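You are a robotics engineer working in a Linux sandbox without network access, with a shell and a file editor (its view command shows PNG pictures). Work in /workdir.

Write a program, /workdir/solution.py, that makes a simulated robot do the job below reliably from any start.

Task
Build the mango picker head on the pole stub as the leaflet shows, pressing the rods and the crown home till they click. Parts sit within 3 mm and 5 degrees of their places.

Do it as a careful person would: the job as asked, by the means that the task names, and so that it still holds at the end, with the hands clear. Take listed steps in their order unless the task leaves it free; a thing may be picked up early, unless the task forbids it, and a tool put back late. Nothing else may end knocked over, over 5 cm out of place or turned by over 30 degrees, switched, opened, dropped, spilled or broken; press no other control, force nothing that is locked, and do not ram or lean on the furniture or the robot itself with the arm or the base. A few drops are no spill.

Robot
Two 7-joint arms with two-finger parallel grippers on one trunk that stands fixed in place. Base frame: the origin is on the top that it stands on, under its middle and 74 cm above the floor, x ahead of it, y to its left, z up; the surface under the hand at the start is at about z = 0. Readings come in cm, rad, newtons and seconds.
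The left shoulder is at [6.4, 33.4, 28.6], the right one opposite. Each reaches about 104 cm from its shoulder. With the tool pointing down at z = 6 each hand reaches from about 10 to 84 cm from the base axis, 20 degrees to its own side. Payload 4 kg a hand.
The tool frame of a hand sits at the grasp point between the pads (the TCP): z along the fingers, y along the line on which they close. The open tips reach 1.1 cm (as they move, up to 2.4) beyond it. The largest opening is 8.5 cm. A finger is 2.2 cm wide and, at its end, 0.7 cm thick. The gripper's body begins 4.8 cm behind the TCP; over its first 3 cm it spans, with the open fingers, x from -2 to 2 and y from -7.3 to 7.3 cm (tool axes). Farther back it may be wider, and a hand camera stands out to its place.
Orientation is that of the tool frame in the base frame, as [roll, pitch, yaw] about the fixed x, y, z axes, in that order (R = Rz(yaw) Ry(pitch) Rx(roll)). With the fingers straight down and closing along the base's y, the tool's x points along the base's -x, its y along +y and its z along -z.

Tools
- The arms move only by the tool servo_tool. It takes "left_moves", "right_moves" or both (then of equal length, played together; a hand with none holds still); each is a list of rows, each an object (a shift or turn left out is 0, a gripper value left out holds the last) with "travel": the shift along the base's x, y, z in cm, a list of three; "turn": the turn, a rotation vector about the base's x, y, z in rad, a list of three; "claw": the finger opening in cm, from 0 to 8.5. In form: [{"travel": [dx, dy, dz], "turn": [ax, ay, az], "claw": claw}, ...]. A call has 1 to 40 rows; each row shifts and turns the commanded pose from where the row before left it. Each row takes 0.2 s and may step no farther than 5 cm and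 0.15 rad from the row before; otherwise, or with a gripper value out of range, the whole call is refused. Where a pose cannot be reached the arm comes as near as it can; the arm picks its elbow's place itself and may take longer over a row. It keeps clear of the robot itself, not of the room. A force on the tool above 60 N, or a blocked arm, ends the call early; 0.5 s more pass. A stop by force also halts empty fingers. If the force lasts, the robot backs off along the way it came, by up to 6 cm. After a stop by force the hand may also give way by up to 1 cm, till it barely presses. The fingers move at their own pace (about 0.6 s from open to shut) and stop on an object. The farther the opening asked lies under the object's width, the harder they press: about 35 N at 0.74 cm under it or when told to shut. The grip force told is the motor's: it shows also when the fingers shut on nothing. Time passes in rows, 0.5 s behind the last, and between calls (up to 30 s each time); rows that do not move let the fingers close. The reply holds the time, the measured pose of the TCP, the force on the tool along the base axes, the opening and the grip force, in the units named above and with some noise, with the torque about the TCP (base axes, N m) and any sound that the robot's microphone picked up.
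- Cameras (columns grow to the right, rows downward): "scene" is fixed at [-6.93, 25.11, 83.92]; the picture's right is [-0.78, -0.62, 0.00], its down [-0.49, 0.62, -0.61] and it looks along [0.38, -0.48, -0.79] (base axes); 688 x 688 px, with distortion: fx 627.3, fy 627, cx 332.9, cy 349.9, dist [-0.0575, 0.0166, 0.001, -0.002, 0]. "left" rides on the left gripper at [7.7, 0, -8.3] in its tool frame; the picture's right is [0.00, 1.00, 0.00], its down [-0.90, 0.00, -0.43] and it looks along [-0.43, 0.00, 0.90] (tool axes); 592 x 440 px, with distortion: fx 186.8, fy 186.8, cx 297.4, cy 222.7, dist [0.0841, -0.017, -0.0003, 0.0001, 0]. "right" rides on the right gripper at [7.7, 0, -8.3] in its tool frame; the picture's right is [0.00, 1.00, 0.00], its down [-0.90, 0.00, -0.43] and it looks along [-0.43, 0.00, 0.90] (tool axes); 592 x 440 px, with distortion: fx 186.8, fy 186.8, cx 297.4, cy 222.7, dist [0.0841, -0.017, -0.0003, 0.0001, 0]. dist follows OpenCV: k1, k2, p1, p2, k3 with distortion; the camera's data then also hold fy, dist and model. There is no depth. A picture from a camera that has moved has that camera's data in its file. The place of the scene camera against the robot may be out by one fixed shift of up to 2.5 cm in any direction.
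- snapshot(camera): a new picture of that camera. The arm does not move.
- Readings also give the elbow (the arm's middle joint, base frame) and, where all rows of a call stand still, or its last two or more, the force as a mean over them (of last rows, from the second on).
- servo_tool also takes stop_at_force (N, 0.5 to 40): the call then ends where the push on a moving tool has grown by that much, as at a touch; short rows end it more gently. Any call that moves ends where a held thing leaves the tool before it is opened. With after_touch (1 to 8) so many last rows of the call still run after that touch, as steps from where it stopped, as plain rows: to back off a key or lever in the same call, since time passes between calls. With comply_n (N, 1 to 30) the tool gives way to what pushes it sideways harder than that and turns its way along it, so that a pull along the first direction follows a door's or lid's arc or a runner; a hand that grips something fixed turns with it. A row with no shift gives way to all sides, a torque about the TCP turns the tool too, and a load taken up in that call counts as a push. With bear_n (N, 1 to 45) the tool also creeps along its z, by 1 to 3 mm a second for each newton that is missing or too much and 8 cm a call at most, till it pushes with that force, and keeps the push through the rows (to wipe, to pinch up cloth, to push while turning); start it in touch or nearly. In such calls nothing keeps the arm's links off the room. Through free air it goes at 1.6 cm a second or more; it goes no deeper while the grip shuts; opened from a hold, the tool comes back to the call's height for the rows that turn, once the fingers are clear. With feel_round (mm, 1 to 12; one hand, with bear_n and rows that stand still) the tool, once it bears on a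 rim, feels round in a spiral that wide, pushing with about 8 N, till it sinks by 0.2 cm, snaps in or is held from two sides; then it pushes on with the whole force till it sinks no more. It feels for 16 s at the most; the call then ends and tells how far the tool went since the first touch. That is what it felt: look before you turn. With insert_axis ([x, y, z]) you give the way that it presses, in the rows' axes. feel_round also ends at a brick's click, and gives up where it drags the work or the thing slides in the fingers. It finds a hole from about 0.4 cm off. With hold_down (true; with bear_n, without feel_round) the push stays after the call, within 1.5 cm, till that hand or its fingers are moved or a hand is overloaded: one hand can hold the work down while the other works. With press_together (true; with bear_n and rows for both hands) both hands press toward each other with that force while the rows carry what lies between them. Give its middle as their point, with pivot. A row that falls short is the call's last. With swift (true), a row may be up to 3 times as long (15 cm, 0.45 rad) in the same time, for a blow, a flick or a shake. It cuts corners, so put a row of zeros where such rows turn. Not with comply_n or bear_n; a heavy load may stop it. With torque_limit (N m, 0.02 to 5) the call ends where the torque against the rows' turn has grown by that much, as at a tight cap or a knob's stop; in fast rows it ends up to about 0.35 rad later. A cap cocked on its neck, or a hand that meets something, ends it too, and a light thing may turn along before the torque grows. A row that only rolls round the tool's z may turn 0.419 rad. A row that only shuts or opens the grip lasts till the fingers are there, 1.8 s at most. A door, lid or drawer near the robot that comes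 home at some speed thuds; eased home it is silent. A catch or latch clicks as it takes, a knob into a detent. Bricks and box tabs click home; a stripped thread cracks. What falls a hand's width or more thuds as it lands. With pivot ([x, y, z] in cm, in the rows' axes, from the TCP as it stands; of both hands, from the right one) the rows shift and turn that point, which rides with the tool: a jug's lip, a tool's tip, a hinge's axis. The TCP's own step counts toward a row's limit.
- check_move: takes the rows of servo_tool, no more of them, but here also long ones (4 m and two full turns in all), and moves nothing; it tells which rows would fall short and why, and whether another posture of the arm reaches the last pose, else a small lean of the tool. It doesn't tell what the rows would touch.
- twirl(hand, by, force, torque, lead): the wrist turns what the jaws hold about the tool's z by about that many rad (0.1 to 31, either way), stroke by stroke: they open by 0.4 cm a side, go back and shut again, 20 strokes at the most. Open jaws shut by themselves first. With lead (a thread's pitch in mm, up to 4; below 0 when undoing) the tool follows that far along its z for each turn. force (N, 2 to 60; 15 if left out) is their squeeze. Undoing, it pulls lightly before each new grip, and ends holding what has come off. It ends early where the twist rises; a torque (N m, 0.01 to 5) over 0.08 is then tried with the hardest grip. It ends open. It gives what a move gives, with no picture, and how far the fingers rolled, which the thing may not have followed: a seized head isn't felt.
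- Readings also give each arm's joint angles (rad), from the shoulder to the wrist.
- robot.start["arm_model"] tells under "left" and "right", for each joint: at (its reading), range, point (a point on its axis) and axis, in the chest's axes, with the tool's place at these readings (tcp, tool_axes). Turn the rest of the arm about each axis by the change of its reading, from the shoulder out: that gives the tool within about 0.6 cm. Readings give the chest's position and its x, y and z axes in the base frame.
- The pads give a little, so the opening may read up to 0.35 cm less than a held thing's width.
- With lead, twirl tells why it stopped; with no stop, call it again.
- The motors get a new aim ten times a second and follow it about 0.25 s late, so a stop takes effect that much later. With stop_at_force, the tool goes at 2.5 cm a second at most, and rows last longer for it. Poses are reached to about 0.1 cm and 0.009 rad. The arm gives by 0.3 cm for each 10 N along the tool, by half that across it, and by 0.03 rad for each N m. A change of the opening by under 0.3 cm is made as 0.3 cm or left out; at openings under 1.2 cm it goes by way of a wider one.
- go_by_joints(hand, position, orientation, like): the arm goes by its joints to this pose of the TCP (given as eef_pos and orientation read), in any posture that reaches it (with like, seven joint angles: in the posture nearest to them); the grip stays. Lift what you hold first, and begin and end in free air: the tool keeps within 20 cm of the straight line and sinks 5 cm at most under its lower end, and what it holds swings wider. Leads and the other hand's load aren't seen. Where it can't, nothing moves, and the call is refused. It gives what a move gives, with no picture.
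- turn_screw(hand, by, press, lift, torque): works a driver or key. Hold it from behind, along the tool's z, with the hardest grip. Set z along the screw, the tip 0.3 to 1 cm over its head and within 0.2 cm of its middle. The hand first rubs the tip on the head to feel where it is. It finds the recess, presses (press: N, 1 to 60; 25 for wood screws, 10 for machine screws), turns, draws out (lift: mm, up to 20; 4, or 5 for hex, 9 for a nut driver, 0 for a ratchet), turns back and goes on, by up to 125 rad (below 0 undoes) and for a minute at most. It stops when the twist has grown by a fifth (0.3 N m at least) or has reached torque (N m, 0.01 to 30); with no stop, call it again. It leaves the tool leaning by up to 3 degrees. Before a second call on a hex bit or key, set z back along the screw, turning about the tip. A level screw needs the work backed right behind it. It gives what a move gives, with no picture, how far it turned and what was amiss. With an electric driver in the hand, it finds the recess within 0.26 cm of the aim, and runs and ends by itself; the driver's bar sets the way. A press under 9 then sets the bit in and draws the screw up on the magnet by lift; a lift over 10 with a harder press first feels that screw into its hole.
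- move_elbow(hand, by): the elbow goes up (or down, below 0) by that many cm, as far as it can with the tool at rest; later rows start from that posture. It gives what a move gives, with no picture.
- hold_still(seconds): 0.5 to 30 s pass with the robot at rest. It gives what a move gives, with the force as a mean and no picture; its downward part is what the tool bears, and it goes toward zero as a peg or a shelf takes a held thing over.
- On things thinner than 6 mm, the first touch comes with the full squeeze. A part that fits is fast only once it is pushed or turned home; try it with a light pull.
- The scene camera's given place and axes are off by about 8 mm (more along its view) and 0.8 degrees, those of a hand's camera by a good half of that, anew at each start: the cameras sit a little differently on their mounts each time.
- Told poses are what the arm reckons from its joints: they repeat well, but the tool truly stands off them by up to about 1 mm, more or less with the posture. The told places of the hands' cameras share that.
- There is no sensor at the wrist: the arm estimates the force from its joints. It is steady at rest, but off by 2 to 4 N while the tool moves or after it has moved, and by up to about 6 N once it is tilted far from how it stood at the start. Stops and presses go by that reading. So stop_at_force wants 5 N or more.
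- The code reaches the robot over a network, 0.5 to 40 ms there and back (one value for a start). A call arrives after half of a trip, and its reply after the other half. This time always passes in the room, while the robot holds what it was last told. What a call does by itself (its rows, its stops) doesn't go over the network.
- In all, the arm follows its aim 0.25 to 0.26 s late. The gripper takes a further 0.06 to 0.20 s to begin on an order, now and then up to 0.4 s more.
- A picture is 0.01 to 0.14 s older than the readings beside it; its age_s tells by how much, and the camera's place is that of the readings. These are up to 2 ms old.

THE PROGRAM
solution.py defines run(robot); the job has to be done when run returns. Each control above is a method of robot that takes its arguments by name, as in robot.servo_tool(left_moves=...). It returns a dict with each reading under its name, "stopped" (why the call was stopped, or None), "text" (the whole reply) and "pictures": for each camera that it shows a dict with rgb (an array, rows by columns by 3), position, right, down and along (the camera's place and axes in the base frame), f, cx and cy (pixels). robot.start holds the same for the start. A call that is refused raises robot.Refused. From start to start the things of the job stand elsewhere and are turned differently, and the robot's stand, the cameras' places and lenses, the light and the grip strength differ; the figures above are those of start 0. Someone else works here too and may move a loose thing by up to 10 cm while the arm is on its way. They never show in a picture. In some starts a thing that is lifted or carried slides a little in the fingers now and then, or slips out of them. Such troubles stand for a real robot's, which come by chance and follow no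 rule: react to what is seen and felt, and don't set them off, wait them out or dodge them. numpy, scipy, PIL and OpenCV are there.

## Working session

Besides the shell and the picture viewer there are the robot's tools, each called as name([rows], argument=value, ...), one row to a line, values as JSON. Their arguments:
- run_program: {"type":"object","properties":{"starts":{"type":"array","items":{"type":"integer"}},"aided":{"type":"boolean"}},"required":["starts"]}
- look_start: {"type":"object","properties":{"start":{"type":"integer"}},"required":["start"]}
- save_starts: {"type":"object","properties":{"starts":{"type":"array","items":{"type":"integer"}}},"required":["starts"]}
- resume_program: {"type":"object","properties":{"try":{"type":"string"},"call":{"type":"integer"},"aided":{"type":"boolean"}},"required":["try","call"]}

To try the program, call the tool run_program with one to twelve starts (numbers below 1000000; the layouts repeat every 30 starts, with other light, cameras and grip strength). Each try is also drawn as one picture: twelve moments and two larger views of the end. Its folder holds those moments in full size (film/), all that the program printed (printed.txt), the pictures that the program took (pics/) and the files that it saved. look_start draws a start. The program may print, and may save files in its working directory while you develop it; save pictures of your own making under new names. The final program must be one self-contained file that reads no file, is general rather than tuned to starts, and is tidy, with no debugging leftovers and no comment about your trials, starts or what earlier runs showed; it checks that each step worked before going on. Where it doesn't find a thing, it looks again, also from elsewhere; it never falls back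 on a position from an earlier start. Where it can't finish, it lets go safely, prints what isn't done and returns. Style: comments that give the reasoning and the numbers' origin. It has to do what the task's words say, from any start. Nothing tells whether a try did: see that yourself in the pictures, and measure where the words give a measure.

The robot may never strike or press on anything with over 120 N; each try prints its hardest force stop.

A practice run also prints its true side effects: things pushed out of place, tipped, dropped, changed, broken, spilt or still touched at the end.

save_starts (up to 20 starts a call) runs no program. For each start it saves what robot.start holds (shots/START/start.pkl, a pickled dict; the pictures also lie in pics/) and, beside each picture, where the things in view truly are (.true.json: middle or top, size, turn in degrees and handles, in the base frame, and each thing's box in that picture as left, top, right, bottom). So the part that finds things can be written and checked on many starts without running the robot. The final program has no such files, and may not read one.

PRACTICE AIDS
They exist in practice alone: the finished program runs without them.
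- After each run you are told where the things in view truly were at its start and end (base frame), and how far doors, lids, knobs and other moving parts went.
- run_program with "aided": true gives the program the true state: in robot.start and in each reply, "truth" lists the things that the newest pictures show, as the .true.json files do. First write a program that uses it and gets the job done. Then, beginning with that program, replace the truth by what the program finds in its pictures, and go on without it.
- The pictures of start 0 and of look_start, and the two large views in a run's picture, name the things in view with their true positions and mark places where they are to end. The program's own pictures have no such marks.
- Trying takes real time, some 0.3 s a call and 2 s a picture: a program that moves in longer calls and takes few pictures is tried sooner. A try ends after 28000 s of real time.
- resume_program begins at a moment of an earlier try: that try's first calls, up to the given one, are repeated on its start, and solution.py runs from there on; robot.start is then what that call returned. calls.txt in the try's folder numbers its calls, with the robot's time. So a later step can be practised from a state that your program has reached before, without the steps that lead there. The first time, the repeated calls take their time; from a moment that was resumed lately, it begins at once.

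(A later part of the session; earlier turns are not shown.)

View /workdir/dev/m_scene0.png

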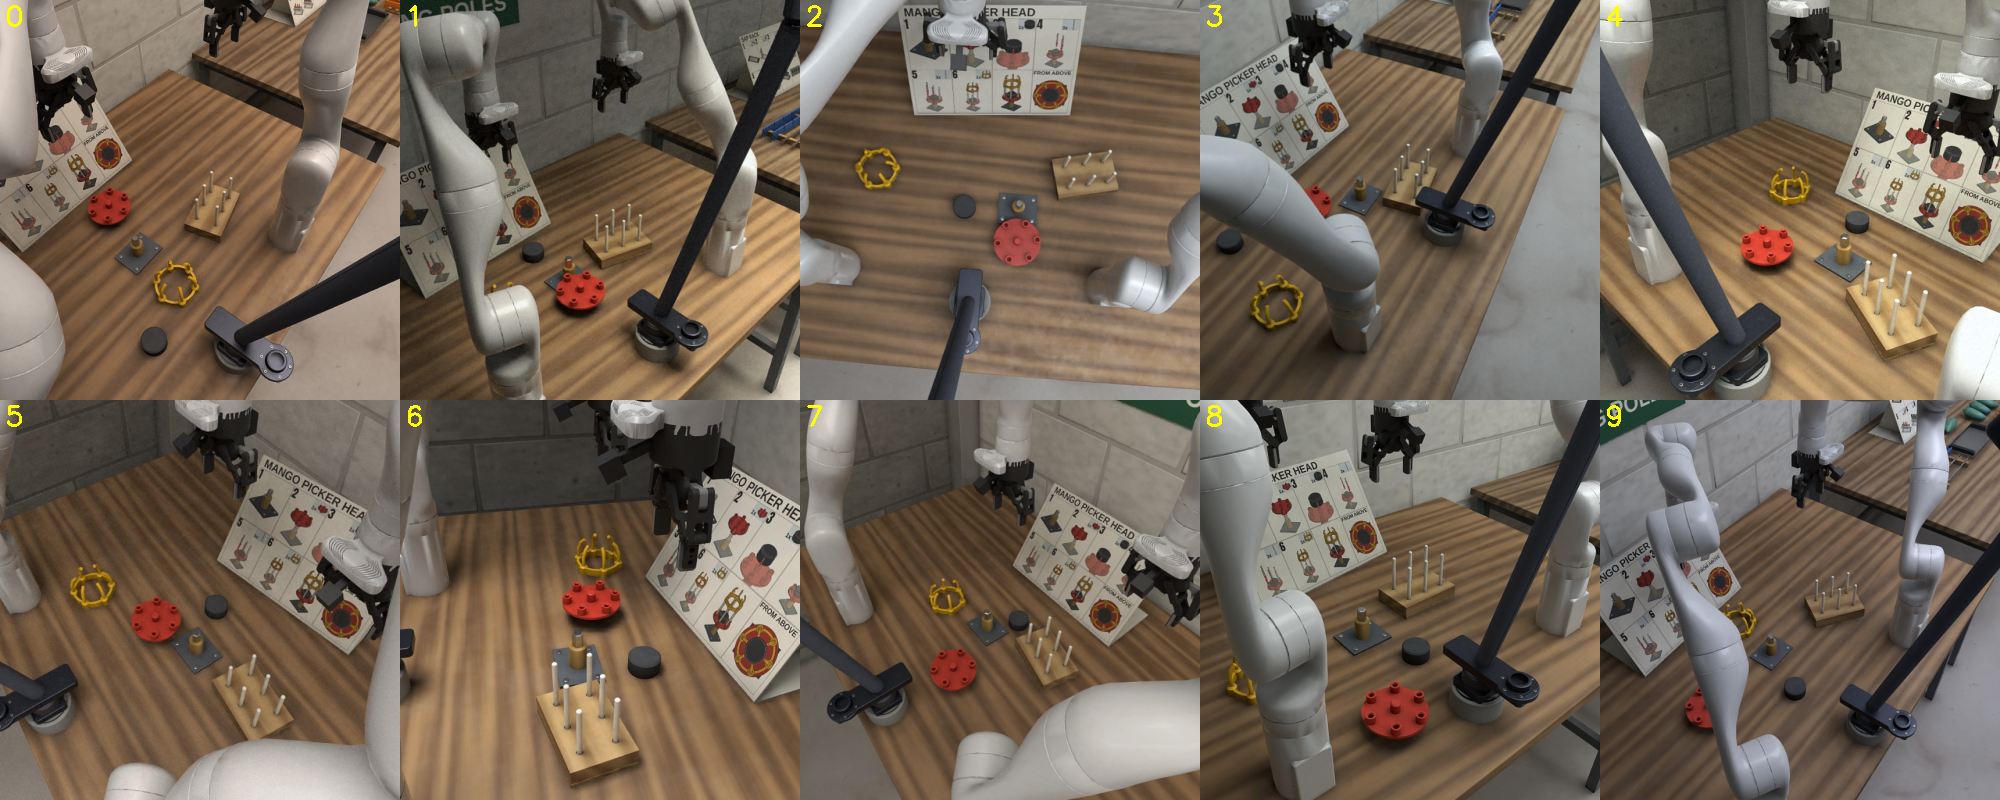

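View /workdir/dev/m_scene1.png

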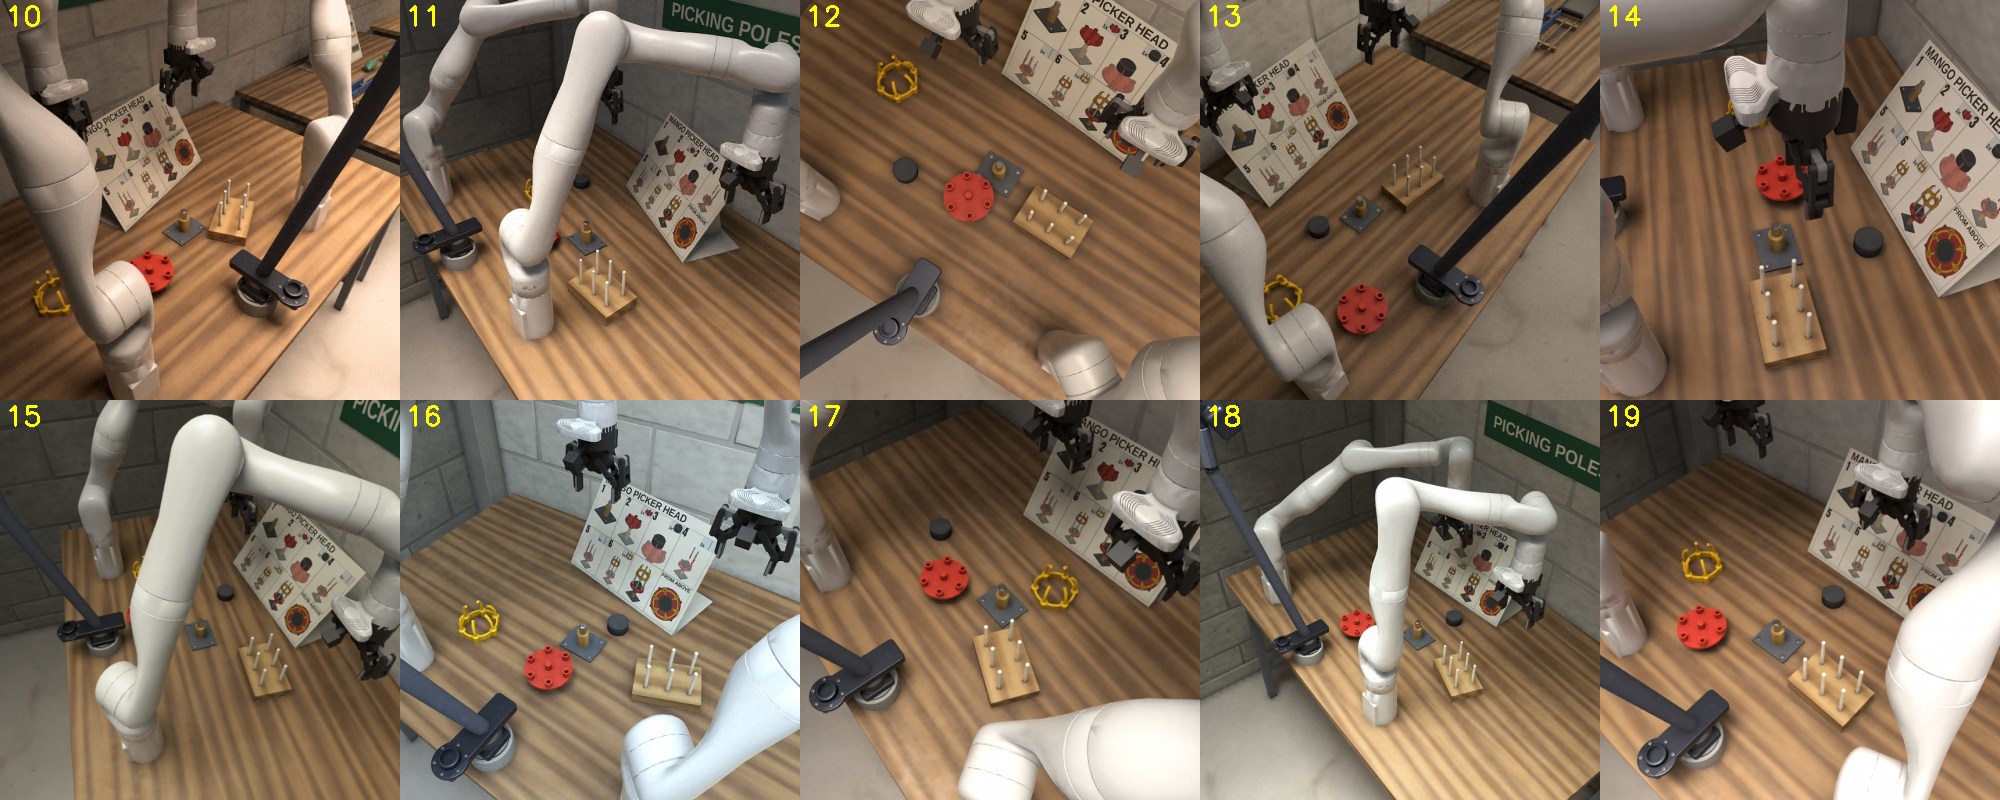

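View /workdir/dev/m_scene2.png

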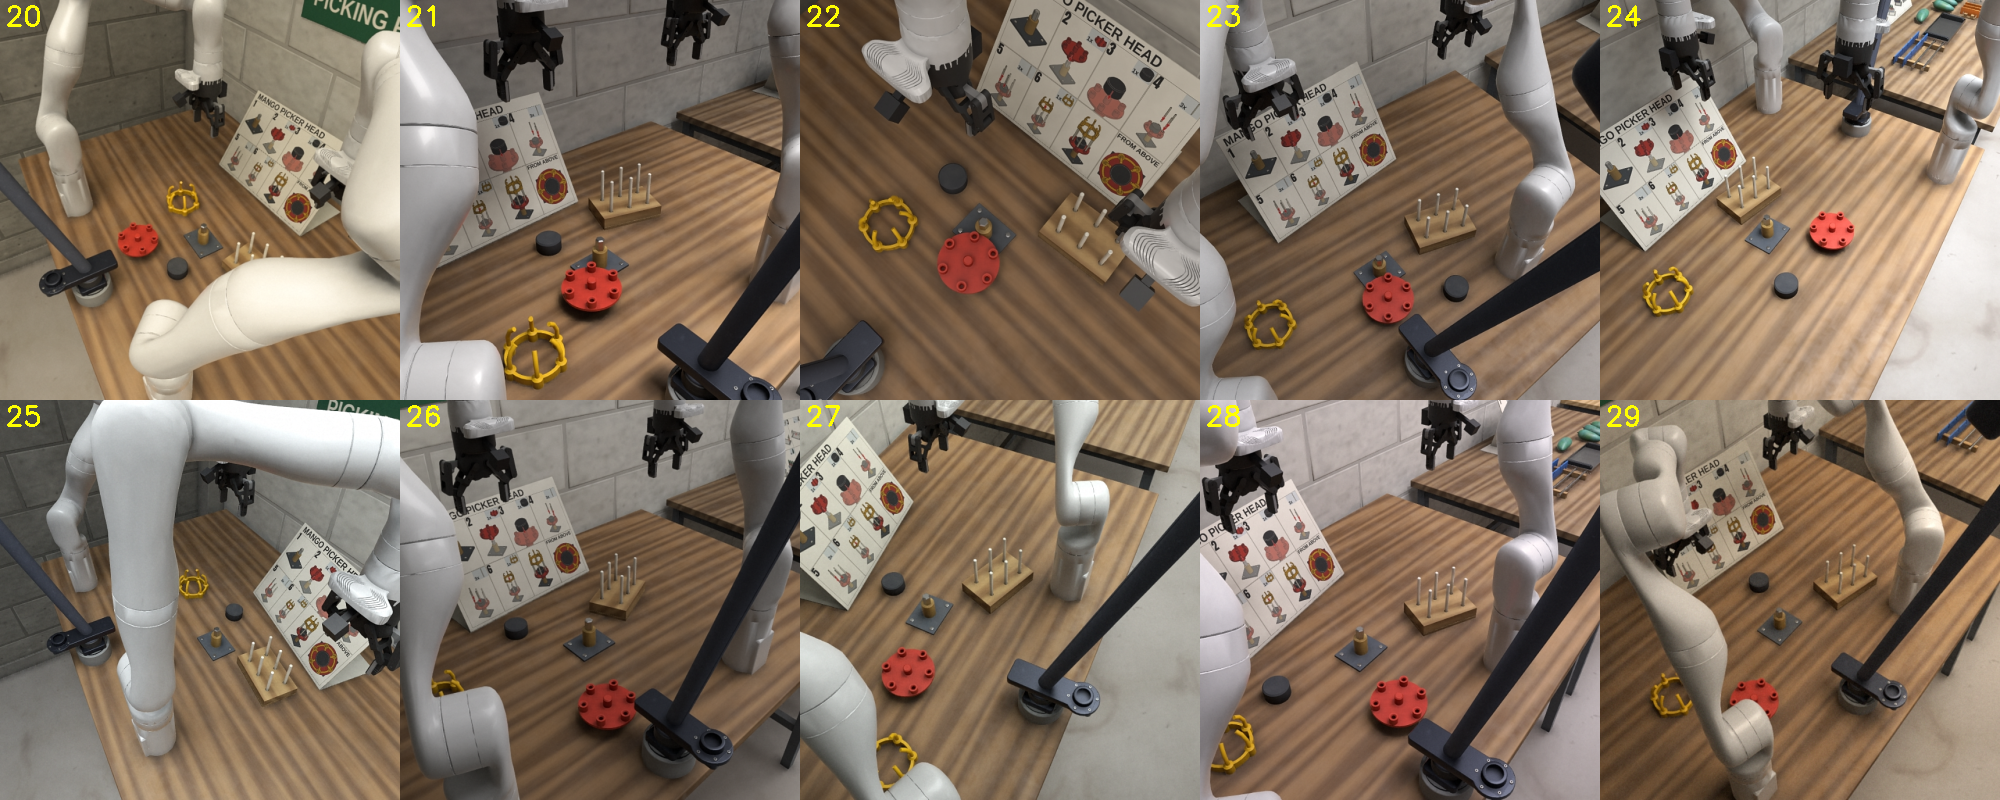

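```bash
cd /workdir; cat > dev/crop.py <<'E'
import sys, cv2
from PIL import Image
import numpy as np
def crop(path,l,t,r,b,k,out):
    im=np.array(Image.open(path).convert('RGB'))[t:b,l:r]
    Image.fromarray(cv2.resize(im,None,fx=k,fy=k,interpolation=cv2.INTER_CUBIC)).save(out)
if __name__=='__main__':
    a=sys.argv
    crop(a[1],*map(int,a[2:6]),float(a[6]),a[7])
E
python dev/crop.py shots/22/pics/000_scene.png 290 0 688 380 3 dev/a.png; python dev/crop.py shots/2/pics/000_scene.png 160 0 500 210 4 dev/b.png
```

```text
(no output)
```

View /workdir/dev/a.png

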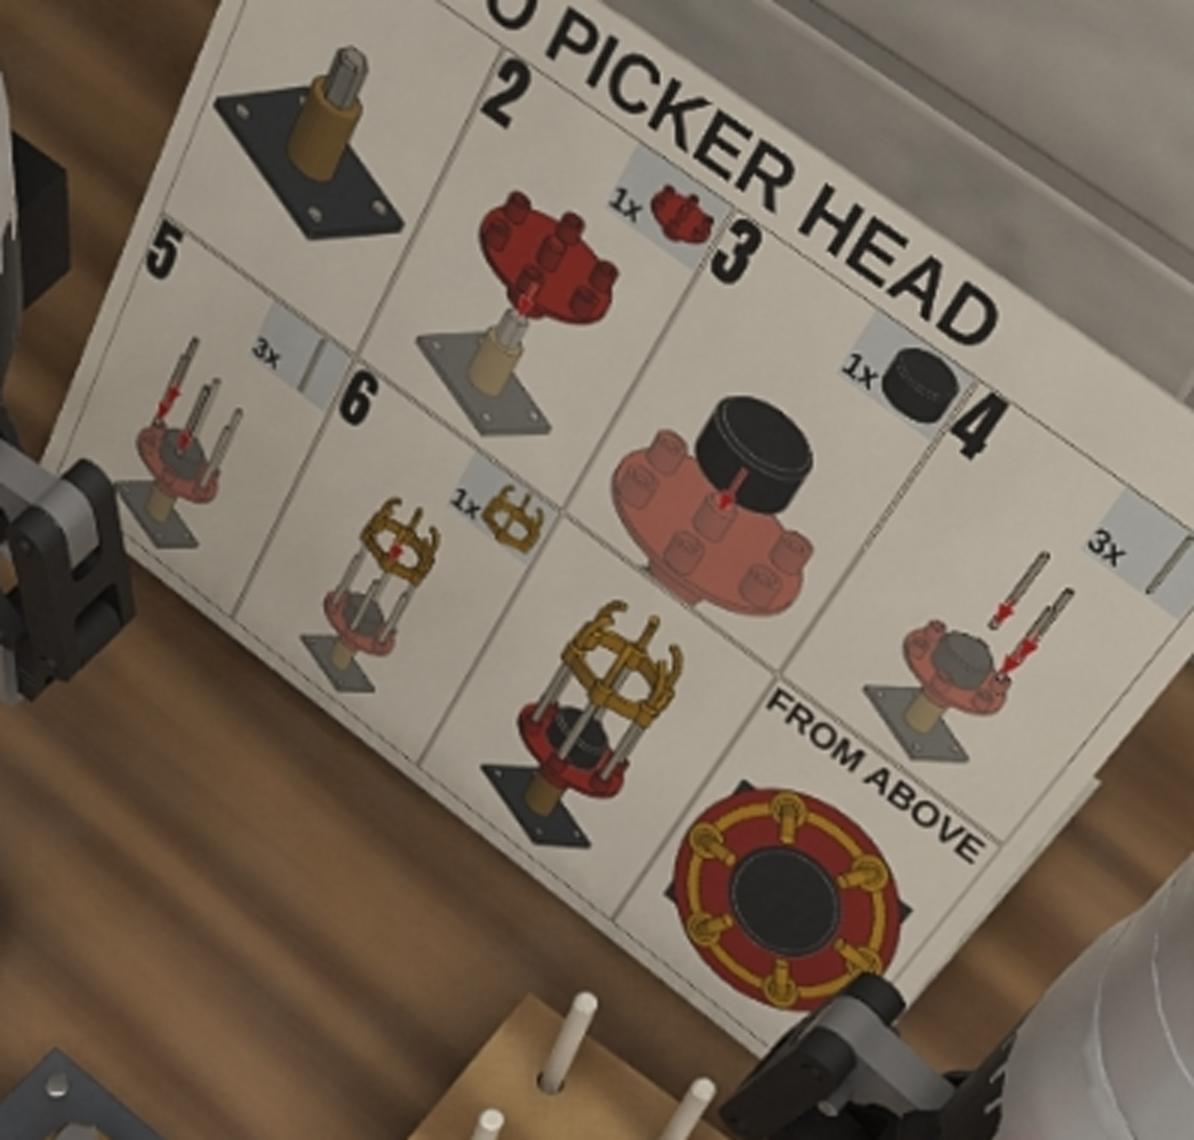

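```bash
cd /workdir; cat > dev/base.py <<'E'
import numpy as np, cv2, pickle, time
from scipy.spatial.transform import Rotation as Rot

def rz(a): return Rot.from_rotvec([0,0,a]).as_matrix()
DOWN = np.diag([-1.0, 1.0, -1.0])
def down(yaw=0.0, pitch=0.0):
    """fingers down, camera on the near side at yaw 0; pitch>0 swings the fingers forward"""
    return rz(yaw) @ Rot.from_rotvec([0,-pitch,0]).as_matrix() @ DOWN

class Arm:
    def __init__(s, robot, side):
        s.robot, s.side = robot, side
        s.take(robot.start)
        s.p, s.R = s.mp.copy(), s.mR.copy()
    def take(s, r):
        s.r = r
        s.mp = np.array(r[s.side+'_eef_pos'], float)
        s.mR = Rot.from_euler('xyz', r[s.side+'_orientation']).as_matrix()
        s.f = np.array(r[s.side+'_contact_force']); s.w = r[s.side+'_grip_width']
    def rows(s, p, R, step=4.0, claw=None):
        d = np.asarray(p,float)-s.p; w = Rot.from_matrix(R@s.R.T).as_rotvec()
        n = max(1,int(np.ceil(max(np.linalg.norm(d)/step, np.linalg.norm(w)/0.14))))
        row = {'travel': (d/n).tolist(), 'turn': (w/n).tolist()}
        if claw is not None: row['claw']=claw
        return [dict(row) for _ in range(n)]
    def servo(s, rows, **k):
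        r = s.robot.servo_tool(**{s.side+'_moves': rows}, **k)
        s.take(r); 
        if r['stopped']: print('STOPPED', r['stopped'])
        return r
    def go(s, p, R=None, step=4.0, claw=None, **k):
        s.p, s.R = s.mp.copy(), s.mR.copy()
        R = s.R if R is None else R
        rows = s.rows(p,R,step,claw)
        r = s.servo(rows, **k)
        print(s.side,'go',np.round(p,2),'->',s.mp, 'ang err',np.round(Rot.from_matrix(R@s.mR.T).as_rotvec(),3), s.f, s.w, 'pics',list(r.get('pictures',{})))
        return r
    def snap(s, name=None):
        r = s.robot.snapshot(camera=s.side); s.take(r)
        if name: pickle.dump(r, open(name+'.pkl','wb'))
        return r
    def cam_at(s, c, target, yaw):
        """tool pose such that the camera is at c and looks at target"""
        c=np.asarray(c,float); d=np.asarray(target,float)-c; d/=np.linalg.norm(d)
        if yaw is None: yaw=np.arctan2(d[1],d[0])
        ang=np.arctan2(d[0]*np.cos(yaw)+d[1]*np.sin(yaw),-d[2])
        R=down(yaw,ang-np.arctan2(.43,.9))
        return c-R@np.array([7.7,0,-8.3]),R
E
cat > dev/e1.py <<'E'
def run(robot):
    print(robot.start.get('truth'))
    L=Arm(robot,'left'); Rr=Arm(robot,'right')
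    # leaflet close-ups
    for i,(y,z) in enumerate([(8,20),(-2,20),(-12,20),(-21,20),(8,8),(-2,8),(-12,8),(-21,8)]):
        x=58.5+z*0.47
        t=np.array([x,y,z]); n=np.array([-0.8,0,0.6])
        p,R=L.cam_at(t+n*17,t,0)
        L.go(p,R); r=L.snap(f'leaf{i}')
    print(r['text']); print(r.get('truth'))
    L.go([40,-5,30],down())
    for i,(c,t,yaw) in enumerate([([34.5,-9.4,25],[34.5,-9.4,0],0),([26,-9.4,24],[34.5,-9.4,5],0),([48.5,-9.4,24],[48.5,-9.4,0],0),([20.3,-3.8,25],[20.3,-3.8,0],0)]):
        p,R=L.cam_at(c,t,yaw)
        L.go(p,R); r=L.snap(f'obj{i}')
E
cat dev/base.py dev/e1.py > solution.py
```

```text
(no output)
```

run_program(starts=[0], aided=true)

```text
start 0: the program crashed; ended at 2 s after 2 calls; force stops 0; side effects: none; picture: runs/004_start0/film.png
truly, at the start (base frame, cm): picker hub middle [48.5, -9.4, 3.0], turned 73.0 degrees; fruit cushion middle [15.4, 9.8, 1.6], turned 128.0 degrees; basket rod middle [22.0, -22.6, 6.3], turned -76.0 degrees; basket rod middle [23.3, -27.4, 6.3], turned -76.0 degrees; basket rod middle [24.5, -32.3, 6.3], turned -76.0 degrees; basket rod middle [27.4, -21.2, 6.3], turned -76.0 degrees; basket rod middle [28.6, -26.0, 6.3], turned -76.0 degrees; basket rod middle [29.9, -30.9, 6.3], turned -76.0 degrees; finger crown middle [20.3, -3.8, 3.5], turned 27.0 degrees; leaflet middle [68.0, -7.1, 13.3], turned -90.0 degrees; rod block middle [26.0, -26.7, 1.7], turned -76.0 degrees
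truly, at the end (base frame, cm): picker hub middle [48.5, -9.4, 3.0], turned 73.0 degrees; fruit cushion middle [15.4, 9.8, 1.6], turned 128.0 degrees; basket rod middle [22.0, -22.6, 6.3], turned -76.0 degrees; basket rod middle [23.3, -27.4, 6.3], turned -76.0 degrees; basket rod middle [24.5, -32.3, 6.3], turned -76.0 degrees; basket rod middle [27.4, -21.2, 6.3], turned -76.0 degrees; basket rod middle [28.6, -26.0, 6.3], turned -76.0 degrees; basket rod middle [29.9, -30.9, 6.3], turned -76.0 degrees; finger crown middle [20.3, -3.8, 3.5], turned 27.0 degrees; leaflet middle [68.0, -7.1, 13.3], turned -90.0 degrees; rod block middle [26.0, -26.7, 1.7], turned -76.0 degrees
[{'name': 'picker hub', 'centre': [48.5, -9.4, 3.0], 'size': [11.6, 11.6, 6.0], 'yaw': 73.0, 'tilt': 0, 'foot_top_z': [0.0, 6.0]}, {'name': 'fruit cushion', 'centre': [15.4, 9.8, 1.6], 'size': [5.8, 5.8, 3.1], 'yaw': 128.0, 'tilt': 0, 'foot_top_z': [0.0, 3.1]}, {'name': 'basket rod', 'centre': [22.0, -22.6, 6.3], 'size': [0.8, 0.8, 11.0], 'yaw': -76.0, 'tilt': 0, 'foot_top_z': [0.8, 11.8]}, {'name': 'basket rod', 'centre': [23.3, -27.4, 6.3], 'size': [0.8, 0.8, 11.0], 'yaw': -76.0, 'tilt': 0, 'foot_top_z': [0.8, 11.8]}, {'name': 'basket rod', 'centre': [24.5, -32.3, 6.3], 'size': [0.8, 0.8, 11.0], 'yaw': -76.0, 'tilt': 0, 'foot_top_z': [0.8, 11.8]}, {'name': 'basket rod', 'centre': [27.4, -21.2, 6.3], 'size': [0.8, 0.8, 11.0], 'yaw': -76.0, 'tilt': 0, 'foot_top_z': [0.8, 11.8]}, {'name': 'basket rod', 'centre': [28.6, -26.0, 6.3], 'size': [0.8, 0.8, 11.0], 'yaw': -76.0, 'tilt': 0, 'foot_top_z': [0.8, 11.8]}, {'name': 'basket rod', 'centre': [29.9, -30.9, 6.3], 'size': [0.8, 0.8, 11.0], 'yaw': -76.0, 'tilt': 0, 'foot_top_z': [0.8, 11.8]}, {'name': 'finger crown', 'centre': [20.3, -3.8, 3.5], 'size':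 [11.5, 10.2, 6.9], 'yaw': 27.0, 'tilt': 0, 'foot_top_z': [0.0, 6.9]}, {'name': 'leaflet', 'centre': [68.0, -7.1, 13.3], 'size': [42.0, 19.3, 26.5], 'yaw': -90.0, 'tilt': 0, 'foot_top_z': [0.0, 26.5]}, {'name': 'rod block', 'centre': [26.0, -26.7, 1.7], 'size': [15.6, 10.4, 3.4], 'yaw': -76.0, 'tilt': 0, 'foot_top_z': [0.0, 3.4]}]
left go [64.97  8.   26.41] -> [64.94  7.97 26.51] ang err [-0.001 -0.005  0.005] [-1.3 -1.5  1.3] 8.51 pics []
Traceback (most recent call last):
  File "solution.py", line 57, in run
    L.go(p,R); r=L.snap(f'leaf{i}')
                 ~~~~~~^^^^^^^^^^^^
  File "solution.py", line 39, in snap
    r = s.robot.snapshot(camera=s.side); s.take(r)
                                         ~~~~~~^^^
  File "solution.py", line 17, in take
    s.mp = np.array(r[s.side+'_eef_pos'], float)
                    ~^^^^^^^^^^^^^^^^^^^
KeyError: 'left_eef_pos'
```

run_program(starts=[0], aided=true)

```text
start 0: the program ran to its end; ended at 26 s after 25 calls; force stops 0; side effects: none; picture: runs/005_start0/film.png
truly, at the start (base frame, cm): picker hub middle [48.5, -9.4, 3.0], turned 73.0 degrees; fruit cushion middle [15.4, 9.8, 1.6], turned 128.0 degrees; basket rod middle [22.0, -22.6, 6.3], turned -76.0 degrees; basket rod middle [23.3, -27.4, 6.3], turned -76.0 degrees; basket rod middle [24.5, -32.3, 6.3], turned -76.0 degrees; basket rod middle [27.4, -21.2, 6.3], turned -76.0 degrees; basket rod middle [28.6, -26.0, 6.3], turned -76.0 degrees; basket rod middle [29.9, -30.9, 6.3], turned -76.0 degrees; finger crown middle [20.3, -3.8, 3.5], turned 27.0 degrees; leaflet middle [68.0, -7.1, 13.3], turned -90.0 degrees; rod block middle [26.0, -26.7, 1.7], turned -76.0 degrees
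truly, at the end (base frame, cm): picker hub middle [48.5, -9.4, 3.0], turned 73.0 degrees; fruit cushion middle [15.4, 9.8, 1.6], turned 128.0 degrees; basket rod middle [22.0, -22.6, 6.3], turned -76.0 degrees; basket rod middle [23.3, -27.4, 6.3], turned -76.0 degrees; basket rod middle [24.5, -32.3, 6.3], turned -76.0 degrees; basket rod middle [27.4, -21.2, 6.3], turned -76.0 degrees; basket rod middle [28.6, -26.0, 6.3], turned -76.0 degrees; basket rod middle [29.9, -30.9, 6.3], turned -76.0 degrees; finger crown middle [20.3, -3.8, 3.5], turned 27.0 degrees; rod block middle [26.0, -26.7, 1.7], turned -76.0 degrees; leaflet middle [68.0, -7.1, 13.3], turned -90.0 degrees
8 -0.001 -0.002] [-0.4  1.1  0. ] 8.51 pics []
left go [59.33  8.   14.41] -> [59.34  8.01 14.43] ang err [ 0.001 -0.002  0.006] [-1.4  0.   0.6] 8.51 pics []
left go [59.33 -2.   14.41] -> [59.31 -2.01 14.34] ang err [-0.006  0.002 -0.009] [-1.1  0.3  0.4] 8.51 pics []
left go [ 59.33 -12.    14.41] -> [ 59.3  -12.05  14.44] ang err [-0.003  0.     0.002] [-1.3  0.   0.3] 8.51 pics []
left go [ 59.33 -21.    14.41] -> [ 59.42 -20.89  14.4 ] ang err [0.005 0.    0.004] [-1.3  0.6  0.4] 8.51 pics []
taken
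[{'name': 'picker hub', 'centre': [48.5, -9.4, 3.0], 'size': [11.6, 11.6, 6.0], 'yaw': 73.0, 'tilt': 0, 'foot_top_z': [0.0, 6.0]}, {'name': 'fruit cushion', 'centre': [15.4, 9.8, 1.6], 'size': [5.8, 5.8, 3.1], 'yaw': 128.0, 'tilt': 0, 'foot_top_z': [0.0, 3.1]}, {'name': 'basket rod', 'centre': [22.0, -22.6, 6.3], 'size': [0.8, 0.8, 11.0], 'yaw': -76.0, 'tilt': 0, 'foot_top_z': [0.8, 11.8]}, {'name': 'basket rod', 'centre': [23.3, -27.4, 6.3], 'size': [0.8, 0.8, 11.0], 'yaw': -76.0, 'tilt': 0, 'foot_top_z': [0.8, 11.8]}, {'name': 'basket rod', 'centre': [24.5, -32.3, 6.3], 'size': [0.8, 0.8, 11.0], 'yaw': -76.0, 'tilt': 0, 'foot_top_z': [0.8, 11.8]}, {'name': 'basket rod', 'centre': [27.4, -21.2, 6.3], 'size': [0.8, 0.8, 11.0], 'yaw': -76.0, 'tilt': 0, 'foot_top_z': [0.8, 11.8]}, {'name': 'basket rod', 'centre': [28.6, -26.0, 6.3], 'size': [0.8, 0.8, 11.0], 'yaw': -76.0, 'tilt': 0, 'foot_top_z': [0.8, 11.8]}, {'name': 'basket rod', 'centre': [29.9, -30.9, 6.3], 'size': [0.8, 0.8, 11.0], 'yaw': -76.0, 'tilt': 0, 'foot_top_z': [0.8, 11.8]}, {'name': 'finger crown', 'centre': [20.3, -3.8, 3.5], 'size': [11.5, 10.2, 6.9], 'yaw': 27.0, 'tilt': 0, 'foot_top_z': [0.0, 6.9]}, {'name': 'leaflet', 'centre': [68.0, -7.1, 13.3], 'size': [42.0, 19.3, 26.5], 'yaw': -90.0, 'tilt': 0, 'foot_top_z': [0.0, 26.5]}, {'name': 'rod block', 'centre': [26.0, -26.7, 1.7], 'size': [15.6, 10.4, 3.4], 'yaw': -76.0, 'tilt': 0, 'foot_top_z': [0.0, 3.4]}]
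left go [40 -5 30] -> [39.98 -5.02 29.94] ang err [0.002 0.002 0.004] [-0.1  0.   1.4] 8.51 pics []
left go [37.87 -9.4  14.19] -> [37.83 -9.41 14.27] ang err [-0.001 -0.003 -0.005] [-0.2  0.3  2.8] 8.51 pics []
left go [33.49 -9.4  15.51] -> [33.54 -9.4  15.54] ang err [ 0.002  0.001 -0.002] [0.5 1.  1.3] 8.51 pics []
left go [51.87 -9.4  13.19] -> [51.75 -9.35 12.96] ang err [ 0.006  0.006 -0.001] [-0.1 -0.7  2.1] 8.51 pics []
left go [23.67 -3.8  14.19] -> [23.73 -3.83 14.3 ] ang err [-0.006 -0.004 -0.001] [1.5 0.5 1.1] 8.51 pics []
```

```bash
cd /workdir; ls . runs/005_start0 runs/005_start0/pics; cat > dev/mo.py <<'E'
import sys, cv2, numpy as np
from PIL import Image
def mo(paths,out,cols=2,k=1.0,flip=False,crop=None):
    ims=[]
    for p in paths:
        im=np.array(Image.open(p).convert('RGB')) if isinstance(p,str) else p
        if crop: im=im[crop[1]:crop[3],crop[0]:crop[2]]
        if flip: im=im[::-1,::-1]
        ims.append(cv2.resize(np.ascontiguousarray(im),None,fx=k,fy=k,interpolation=cv2.INTER_CUBIC if k>=1 else cv2.INTER_AREA))
    h=max(i.shape[0] for i in ims); w=max(i.shape[1] for i in ims)
    ims=[np.pad(i,((0,h-i.shape[0]),(0,w-i.shape[1]),(0,0))) for i in ims]
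    while len(ims)%cols: ims.append(ims[0]*0)
    Image.fromarray(np.vstack([np.hstack(ims[i:i+cols]) for i in range(0,len(ims),cols)])).save(out)
E
python -c "
import sys,glob; sys.path.insert(0,'dev')
from mo import mo
f=sorted(glob.glob('runs/005_start0/pics/*left.png')); print(f)
f=f[-12:]
mo(f[:8],'dev/a.png',4,2,True,(170,90,420,330))
mo(f[8:],'dev/b.png',2,3,True,(150,100,450,340))
"
```

```text
.:
dev
pics
runs
shots
solution.py
start0

runs/005_start0:
calls.txt
film
film.png
leaf0.pkl
leaf1.pkl
leaf2.pkl
leaf3.pkl
leaf4.pkl
leaf5.pkl
leaf6.pkl
leaf7.pkl
obj0.pkl
obj1.pkl
obj2.pkl
obj3.pkl
pics
printed.txt
solution.py

runs/005_start0/pics:
000_left.json
000_left.png
000_right.json
000_right.png
000_scene.json
000_scene.png
002_left.json
002_left.png
004_left.json
004_left.png
006_left.json
006_left.png
009_left.json
009_left.png
011_left.json
011_left.png
013_left.json
013_left.png
016_left.json
016_left.png
018_left.json
018_left.png
022_left.json
022_left.png
024_left.json
024_left.png
027_left.json
027_left.png
029_left.json
029_left.png
['runs/005_start0/pics/000_left.png', 'runs/005_start0/pics/002_left.png', 'runs/005_start0/pics/004_left.png', 'runs/005_start0/pics/006_left.png', 'runs/005_start0/pics/009_left.png', 'runs/005_start0/pics/011_left.png', 'runs/005_start0/pics/013_left.png', 'runs/005_start0/pics/016_left.png', 'runs/005_start0/pics/018_left.png', 'runs/005_start0/pics/022_left.png', 'runs/005_start0/pics/024_left.png', 'runs/005_start0/pics/027_left.png', 'runs/005_start0/pics/029_left.png']
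```

View /workdir/dev/a.png

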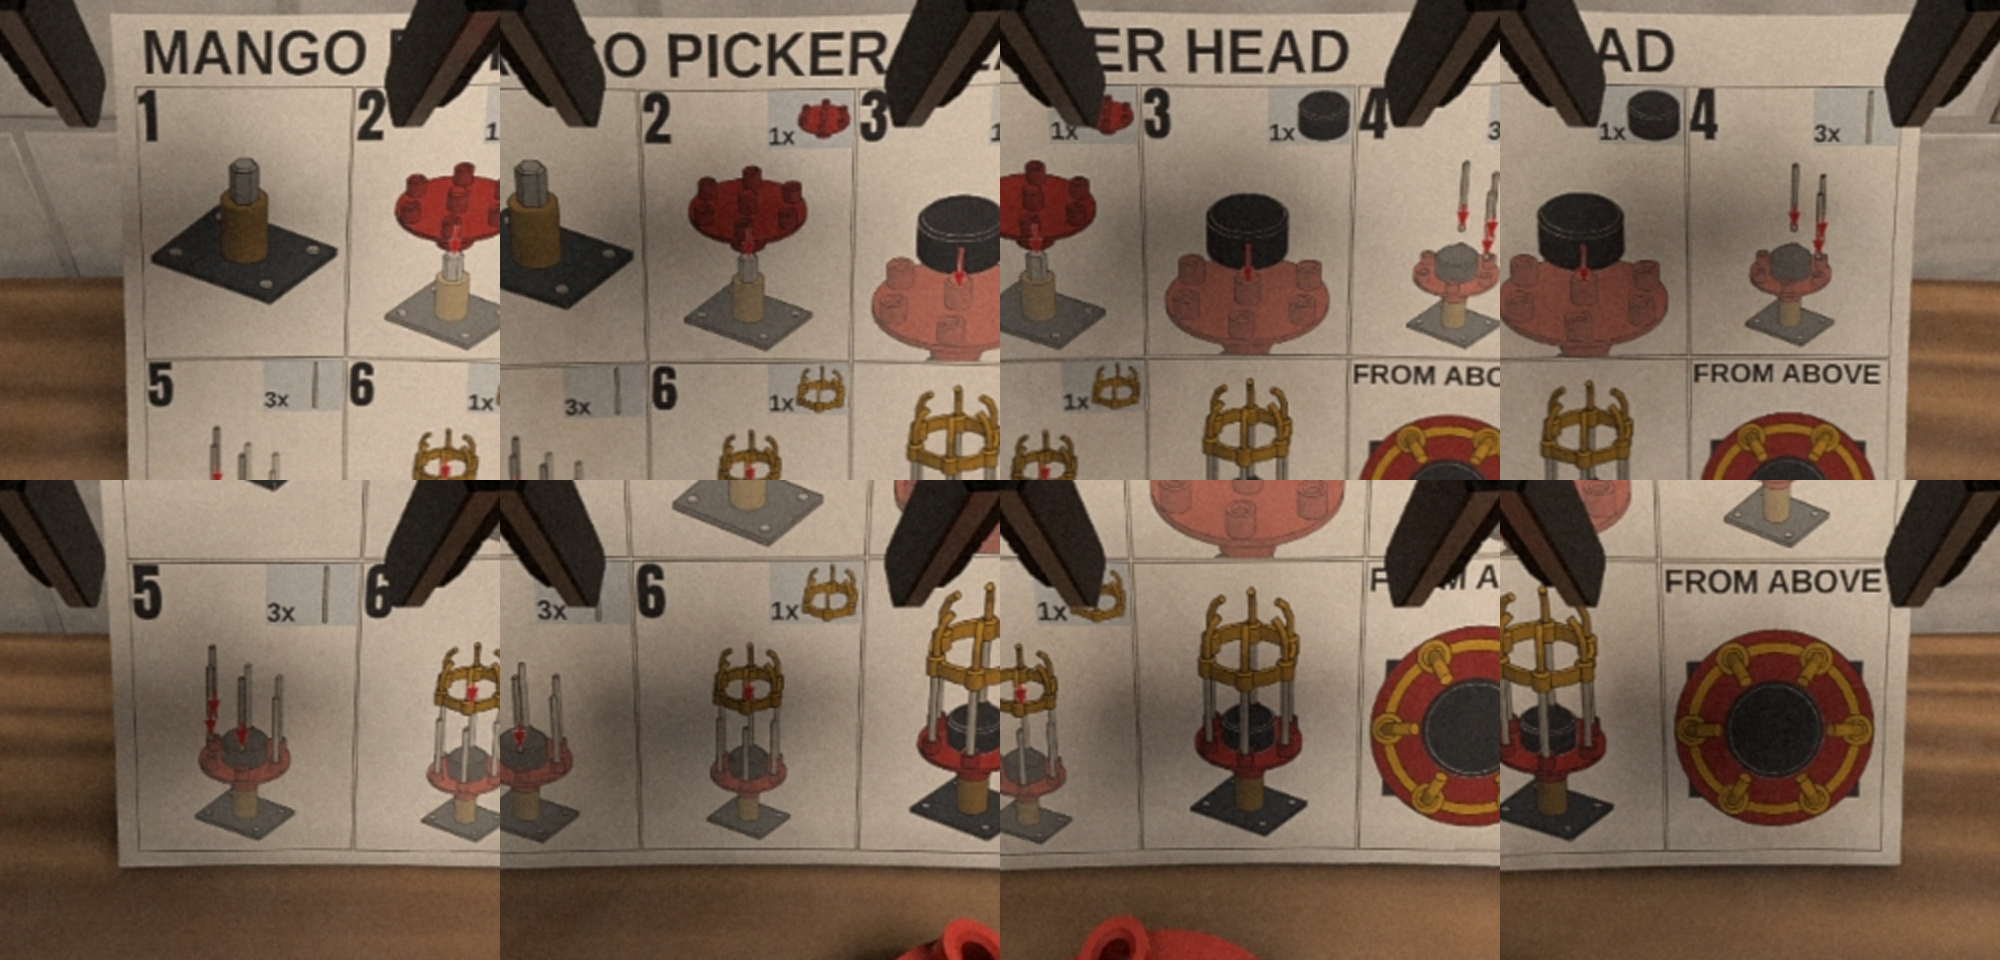

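View /workdir/dev/b.png

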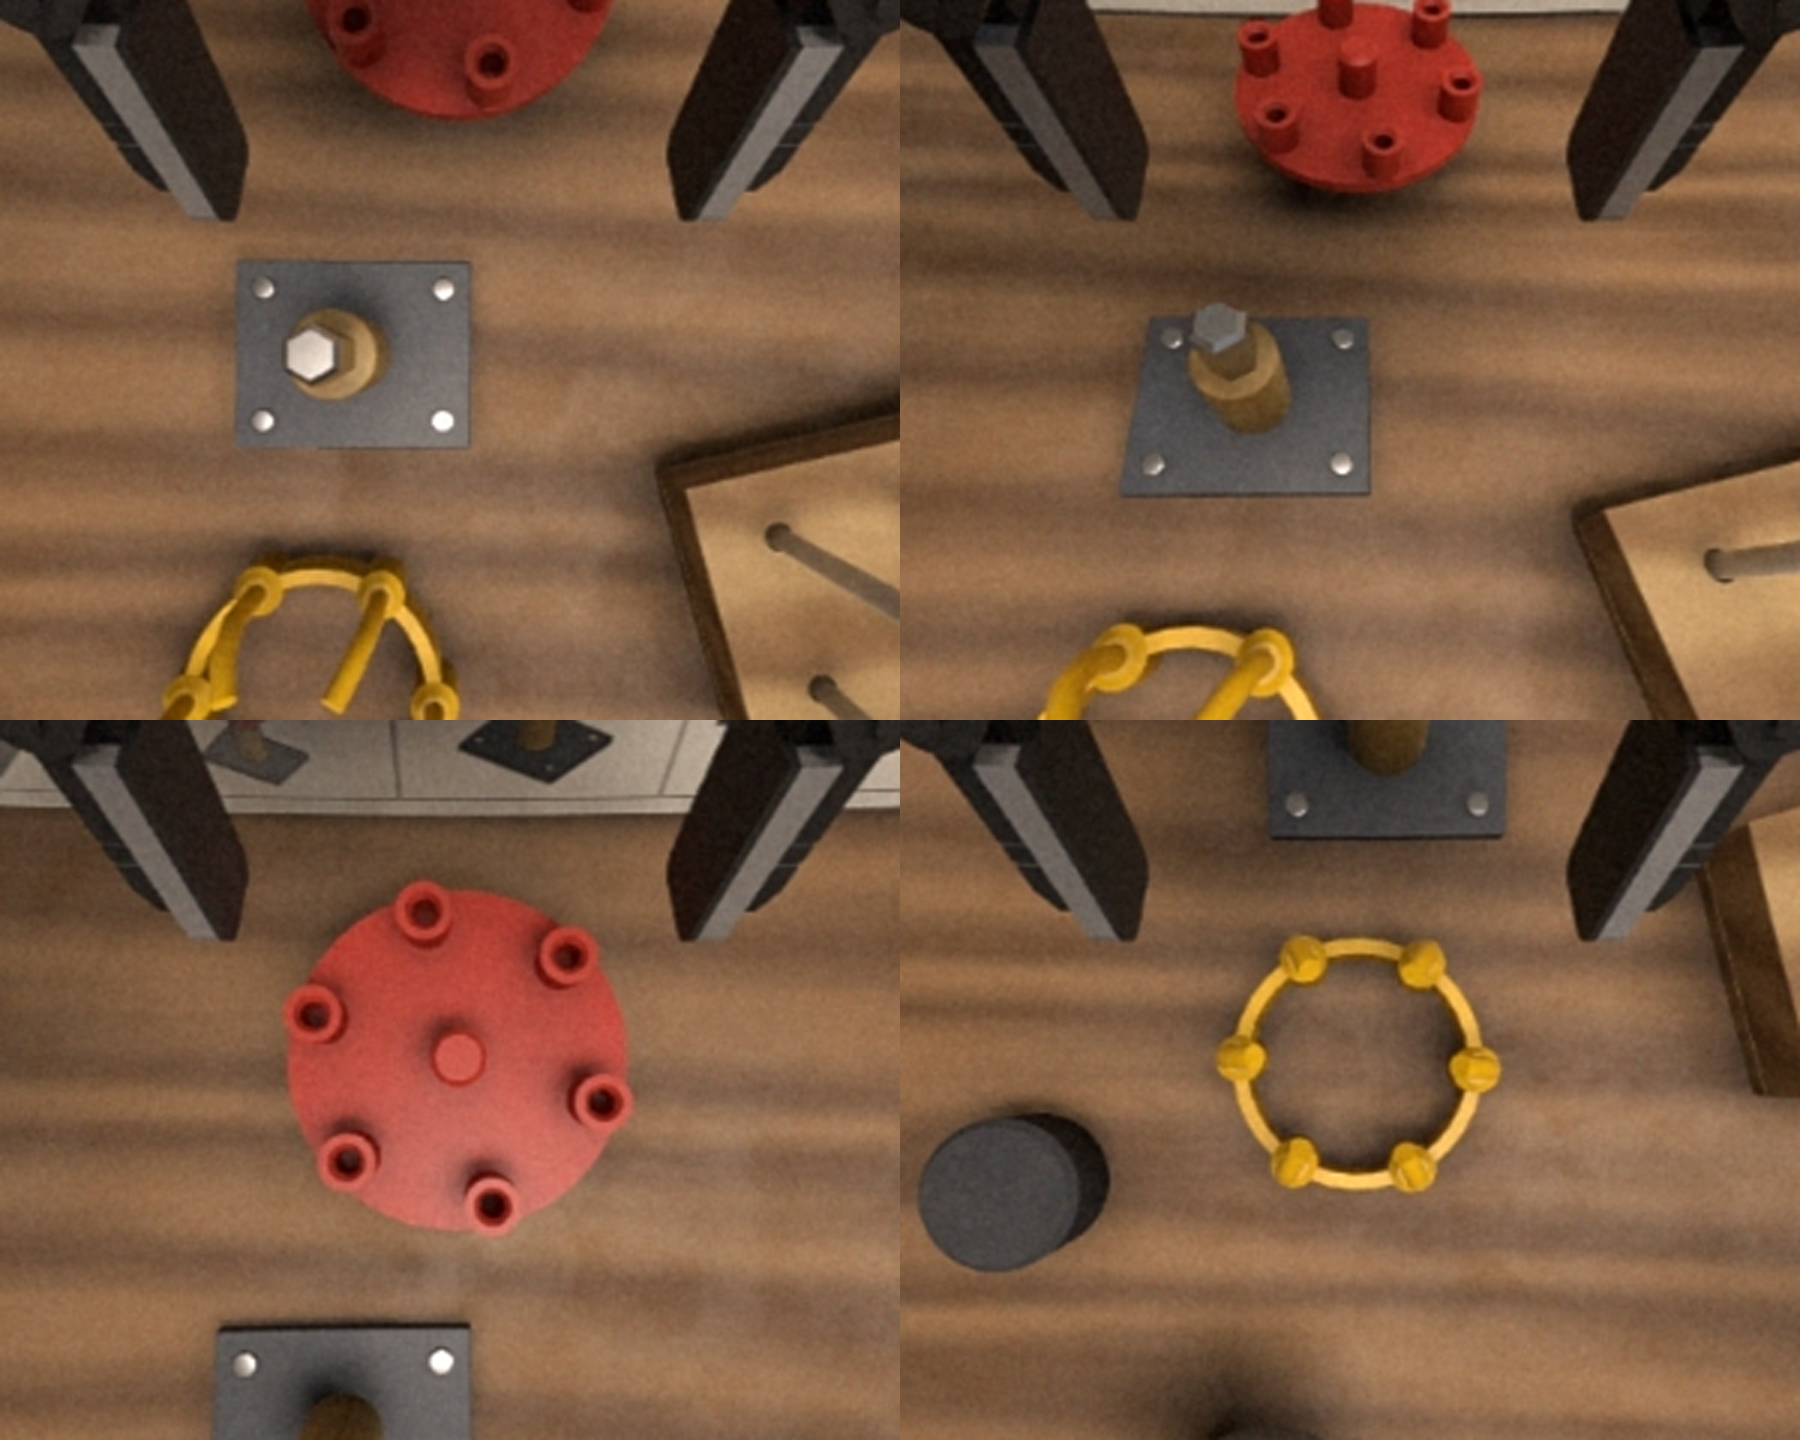

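```bash
cd /workdir; cat > dev/e2.py <<'E'
def run(robot):
    L=Arm(robot,'left'); Rr=Arm(robot,'right')
    print(robot.check_move(left_moves=[{'travel':[60,0,0]}])['text'])
    c=robot.check_move(left_moves=[{'travel':[0,10,0]},{'travel':[-40,-10,-30]}]); print(c)
    print(robot.check_move(left_moves=[{'turn':[0,0,1.5]},{'turn':[0,0,1.5]},{'turn':[0,0,1.5]}])['text'])
    print(robot.check_move(left_moves=[{'turn':[0,0,-1.5]},{'turn':[0,0,-1.5]},{'turn':[0,0,-1.5]}])['text'])
    for d in [0,0,.05,.05,.05,.05,.1,.1,-.1,-.1,-.1,-.1,0,1,-1]:
        r=L.servo([{'travel':[d,0,0]}]); print(d,L.mp,r['left_orientation'],L.f)
    print(r['text']); print(list(r))
    k=0
    for name,t,dist in [('stub',[34.6,-5.3,5],17),('hub',[48.5,-9.4,4],17),('crown',[20.3,-3.8,3.5],17),('cush',[15.4,9.8,2],17)]:
        for yaw,el in [(0,0.0),(0,0.5),(-0.8,0.6),(-1.57,0.3),(-1.57,0.9),(0.8,0.5)]:
            if name in('crown','cush') and yaw>=0 and el>0: yaw-=2.2
            if name=='hub' and yaw>0: yaw=0.4
            t=np.array(t); c=t+dist*np.array([-np.sin(el)*np.cos(yaw),-np.sin(el)*np.sin(yaw),np.cos(el)])
            p,R=L.cam_at(c,t,yaw)
            L.go([L.mp[0],L.mp[1],20],L.mR); L.go([p[0],p[1],20],R); L.go(p,R); L.snap(f'{name}{k}'); k+=1
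E
cat dev/base.py dev/e2.py > solution.py
```

```text
(no output)
```

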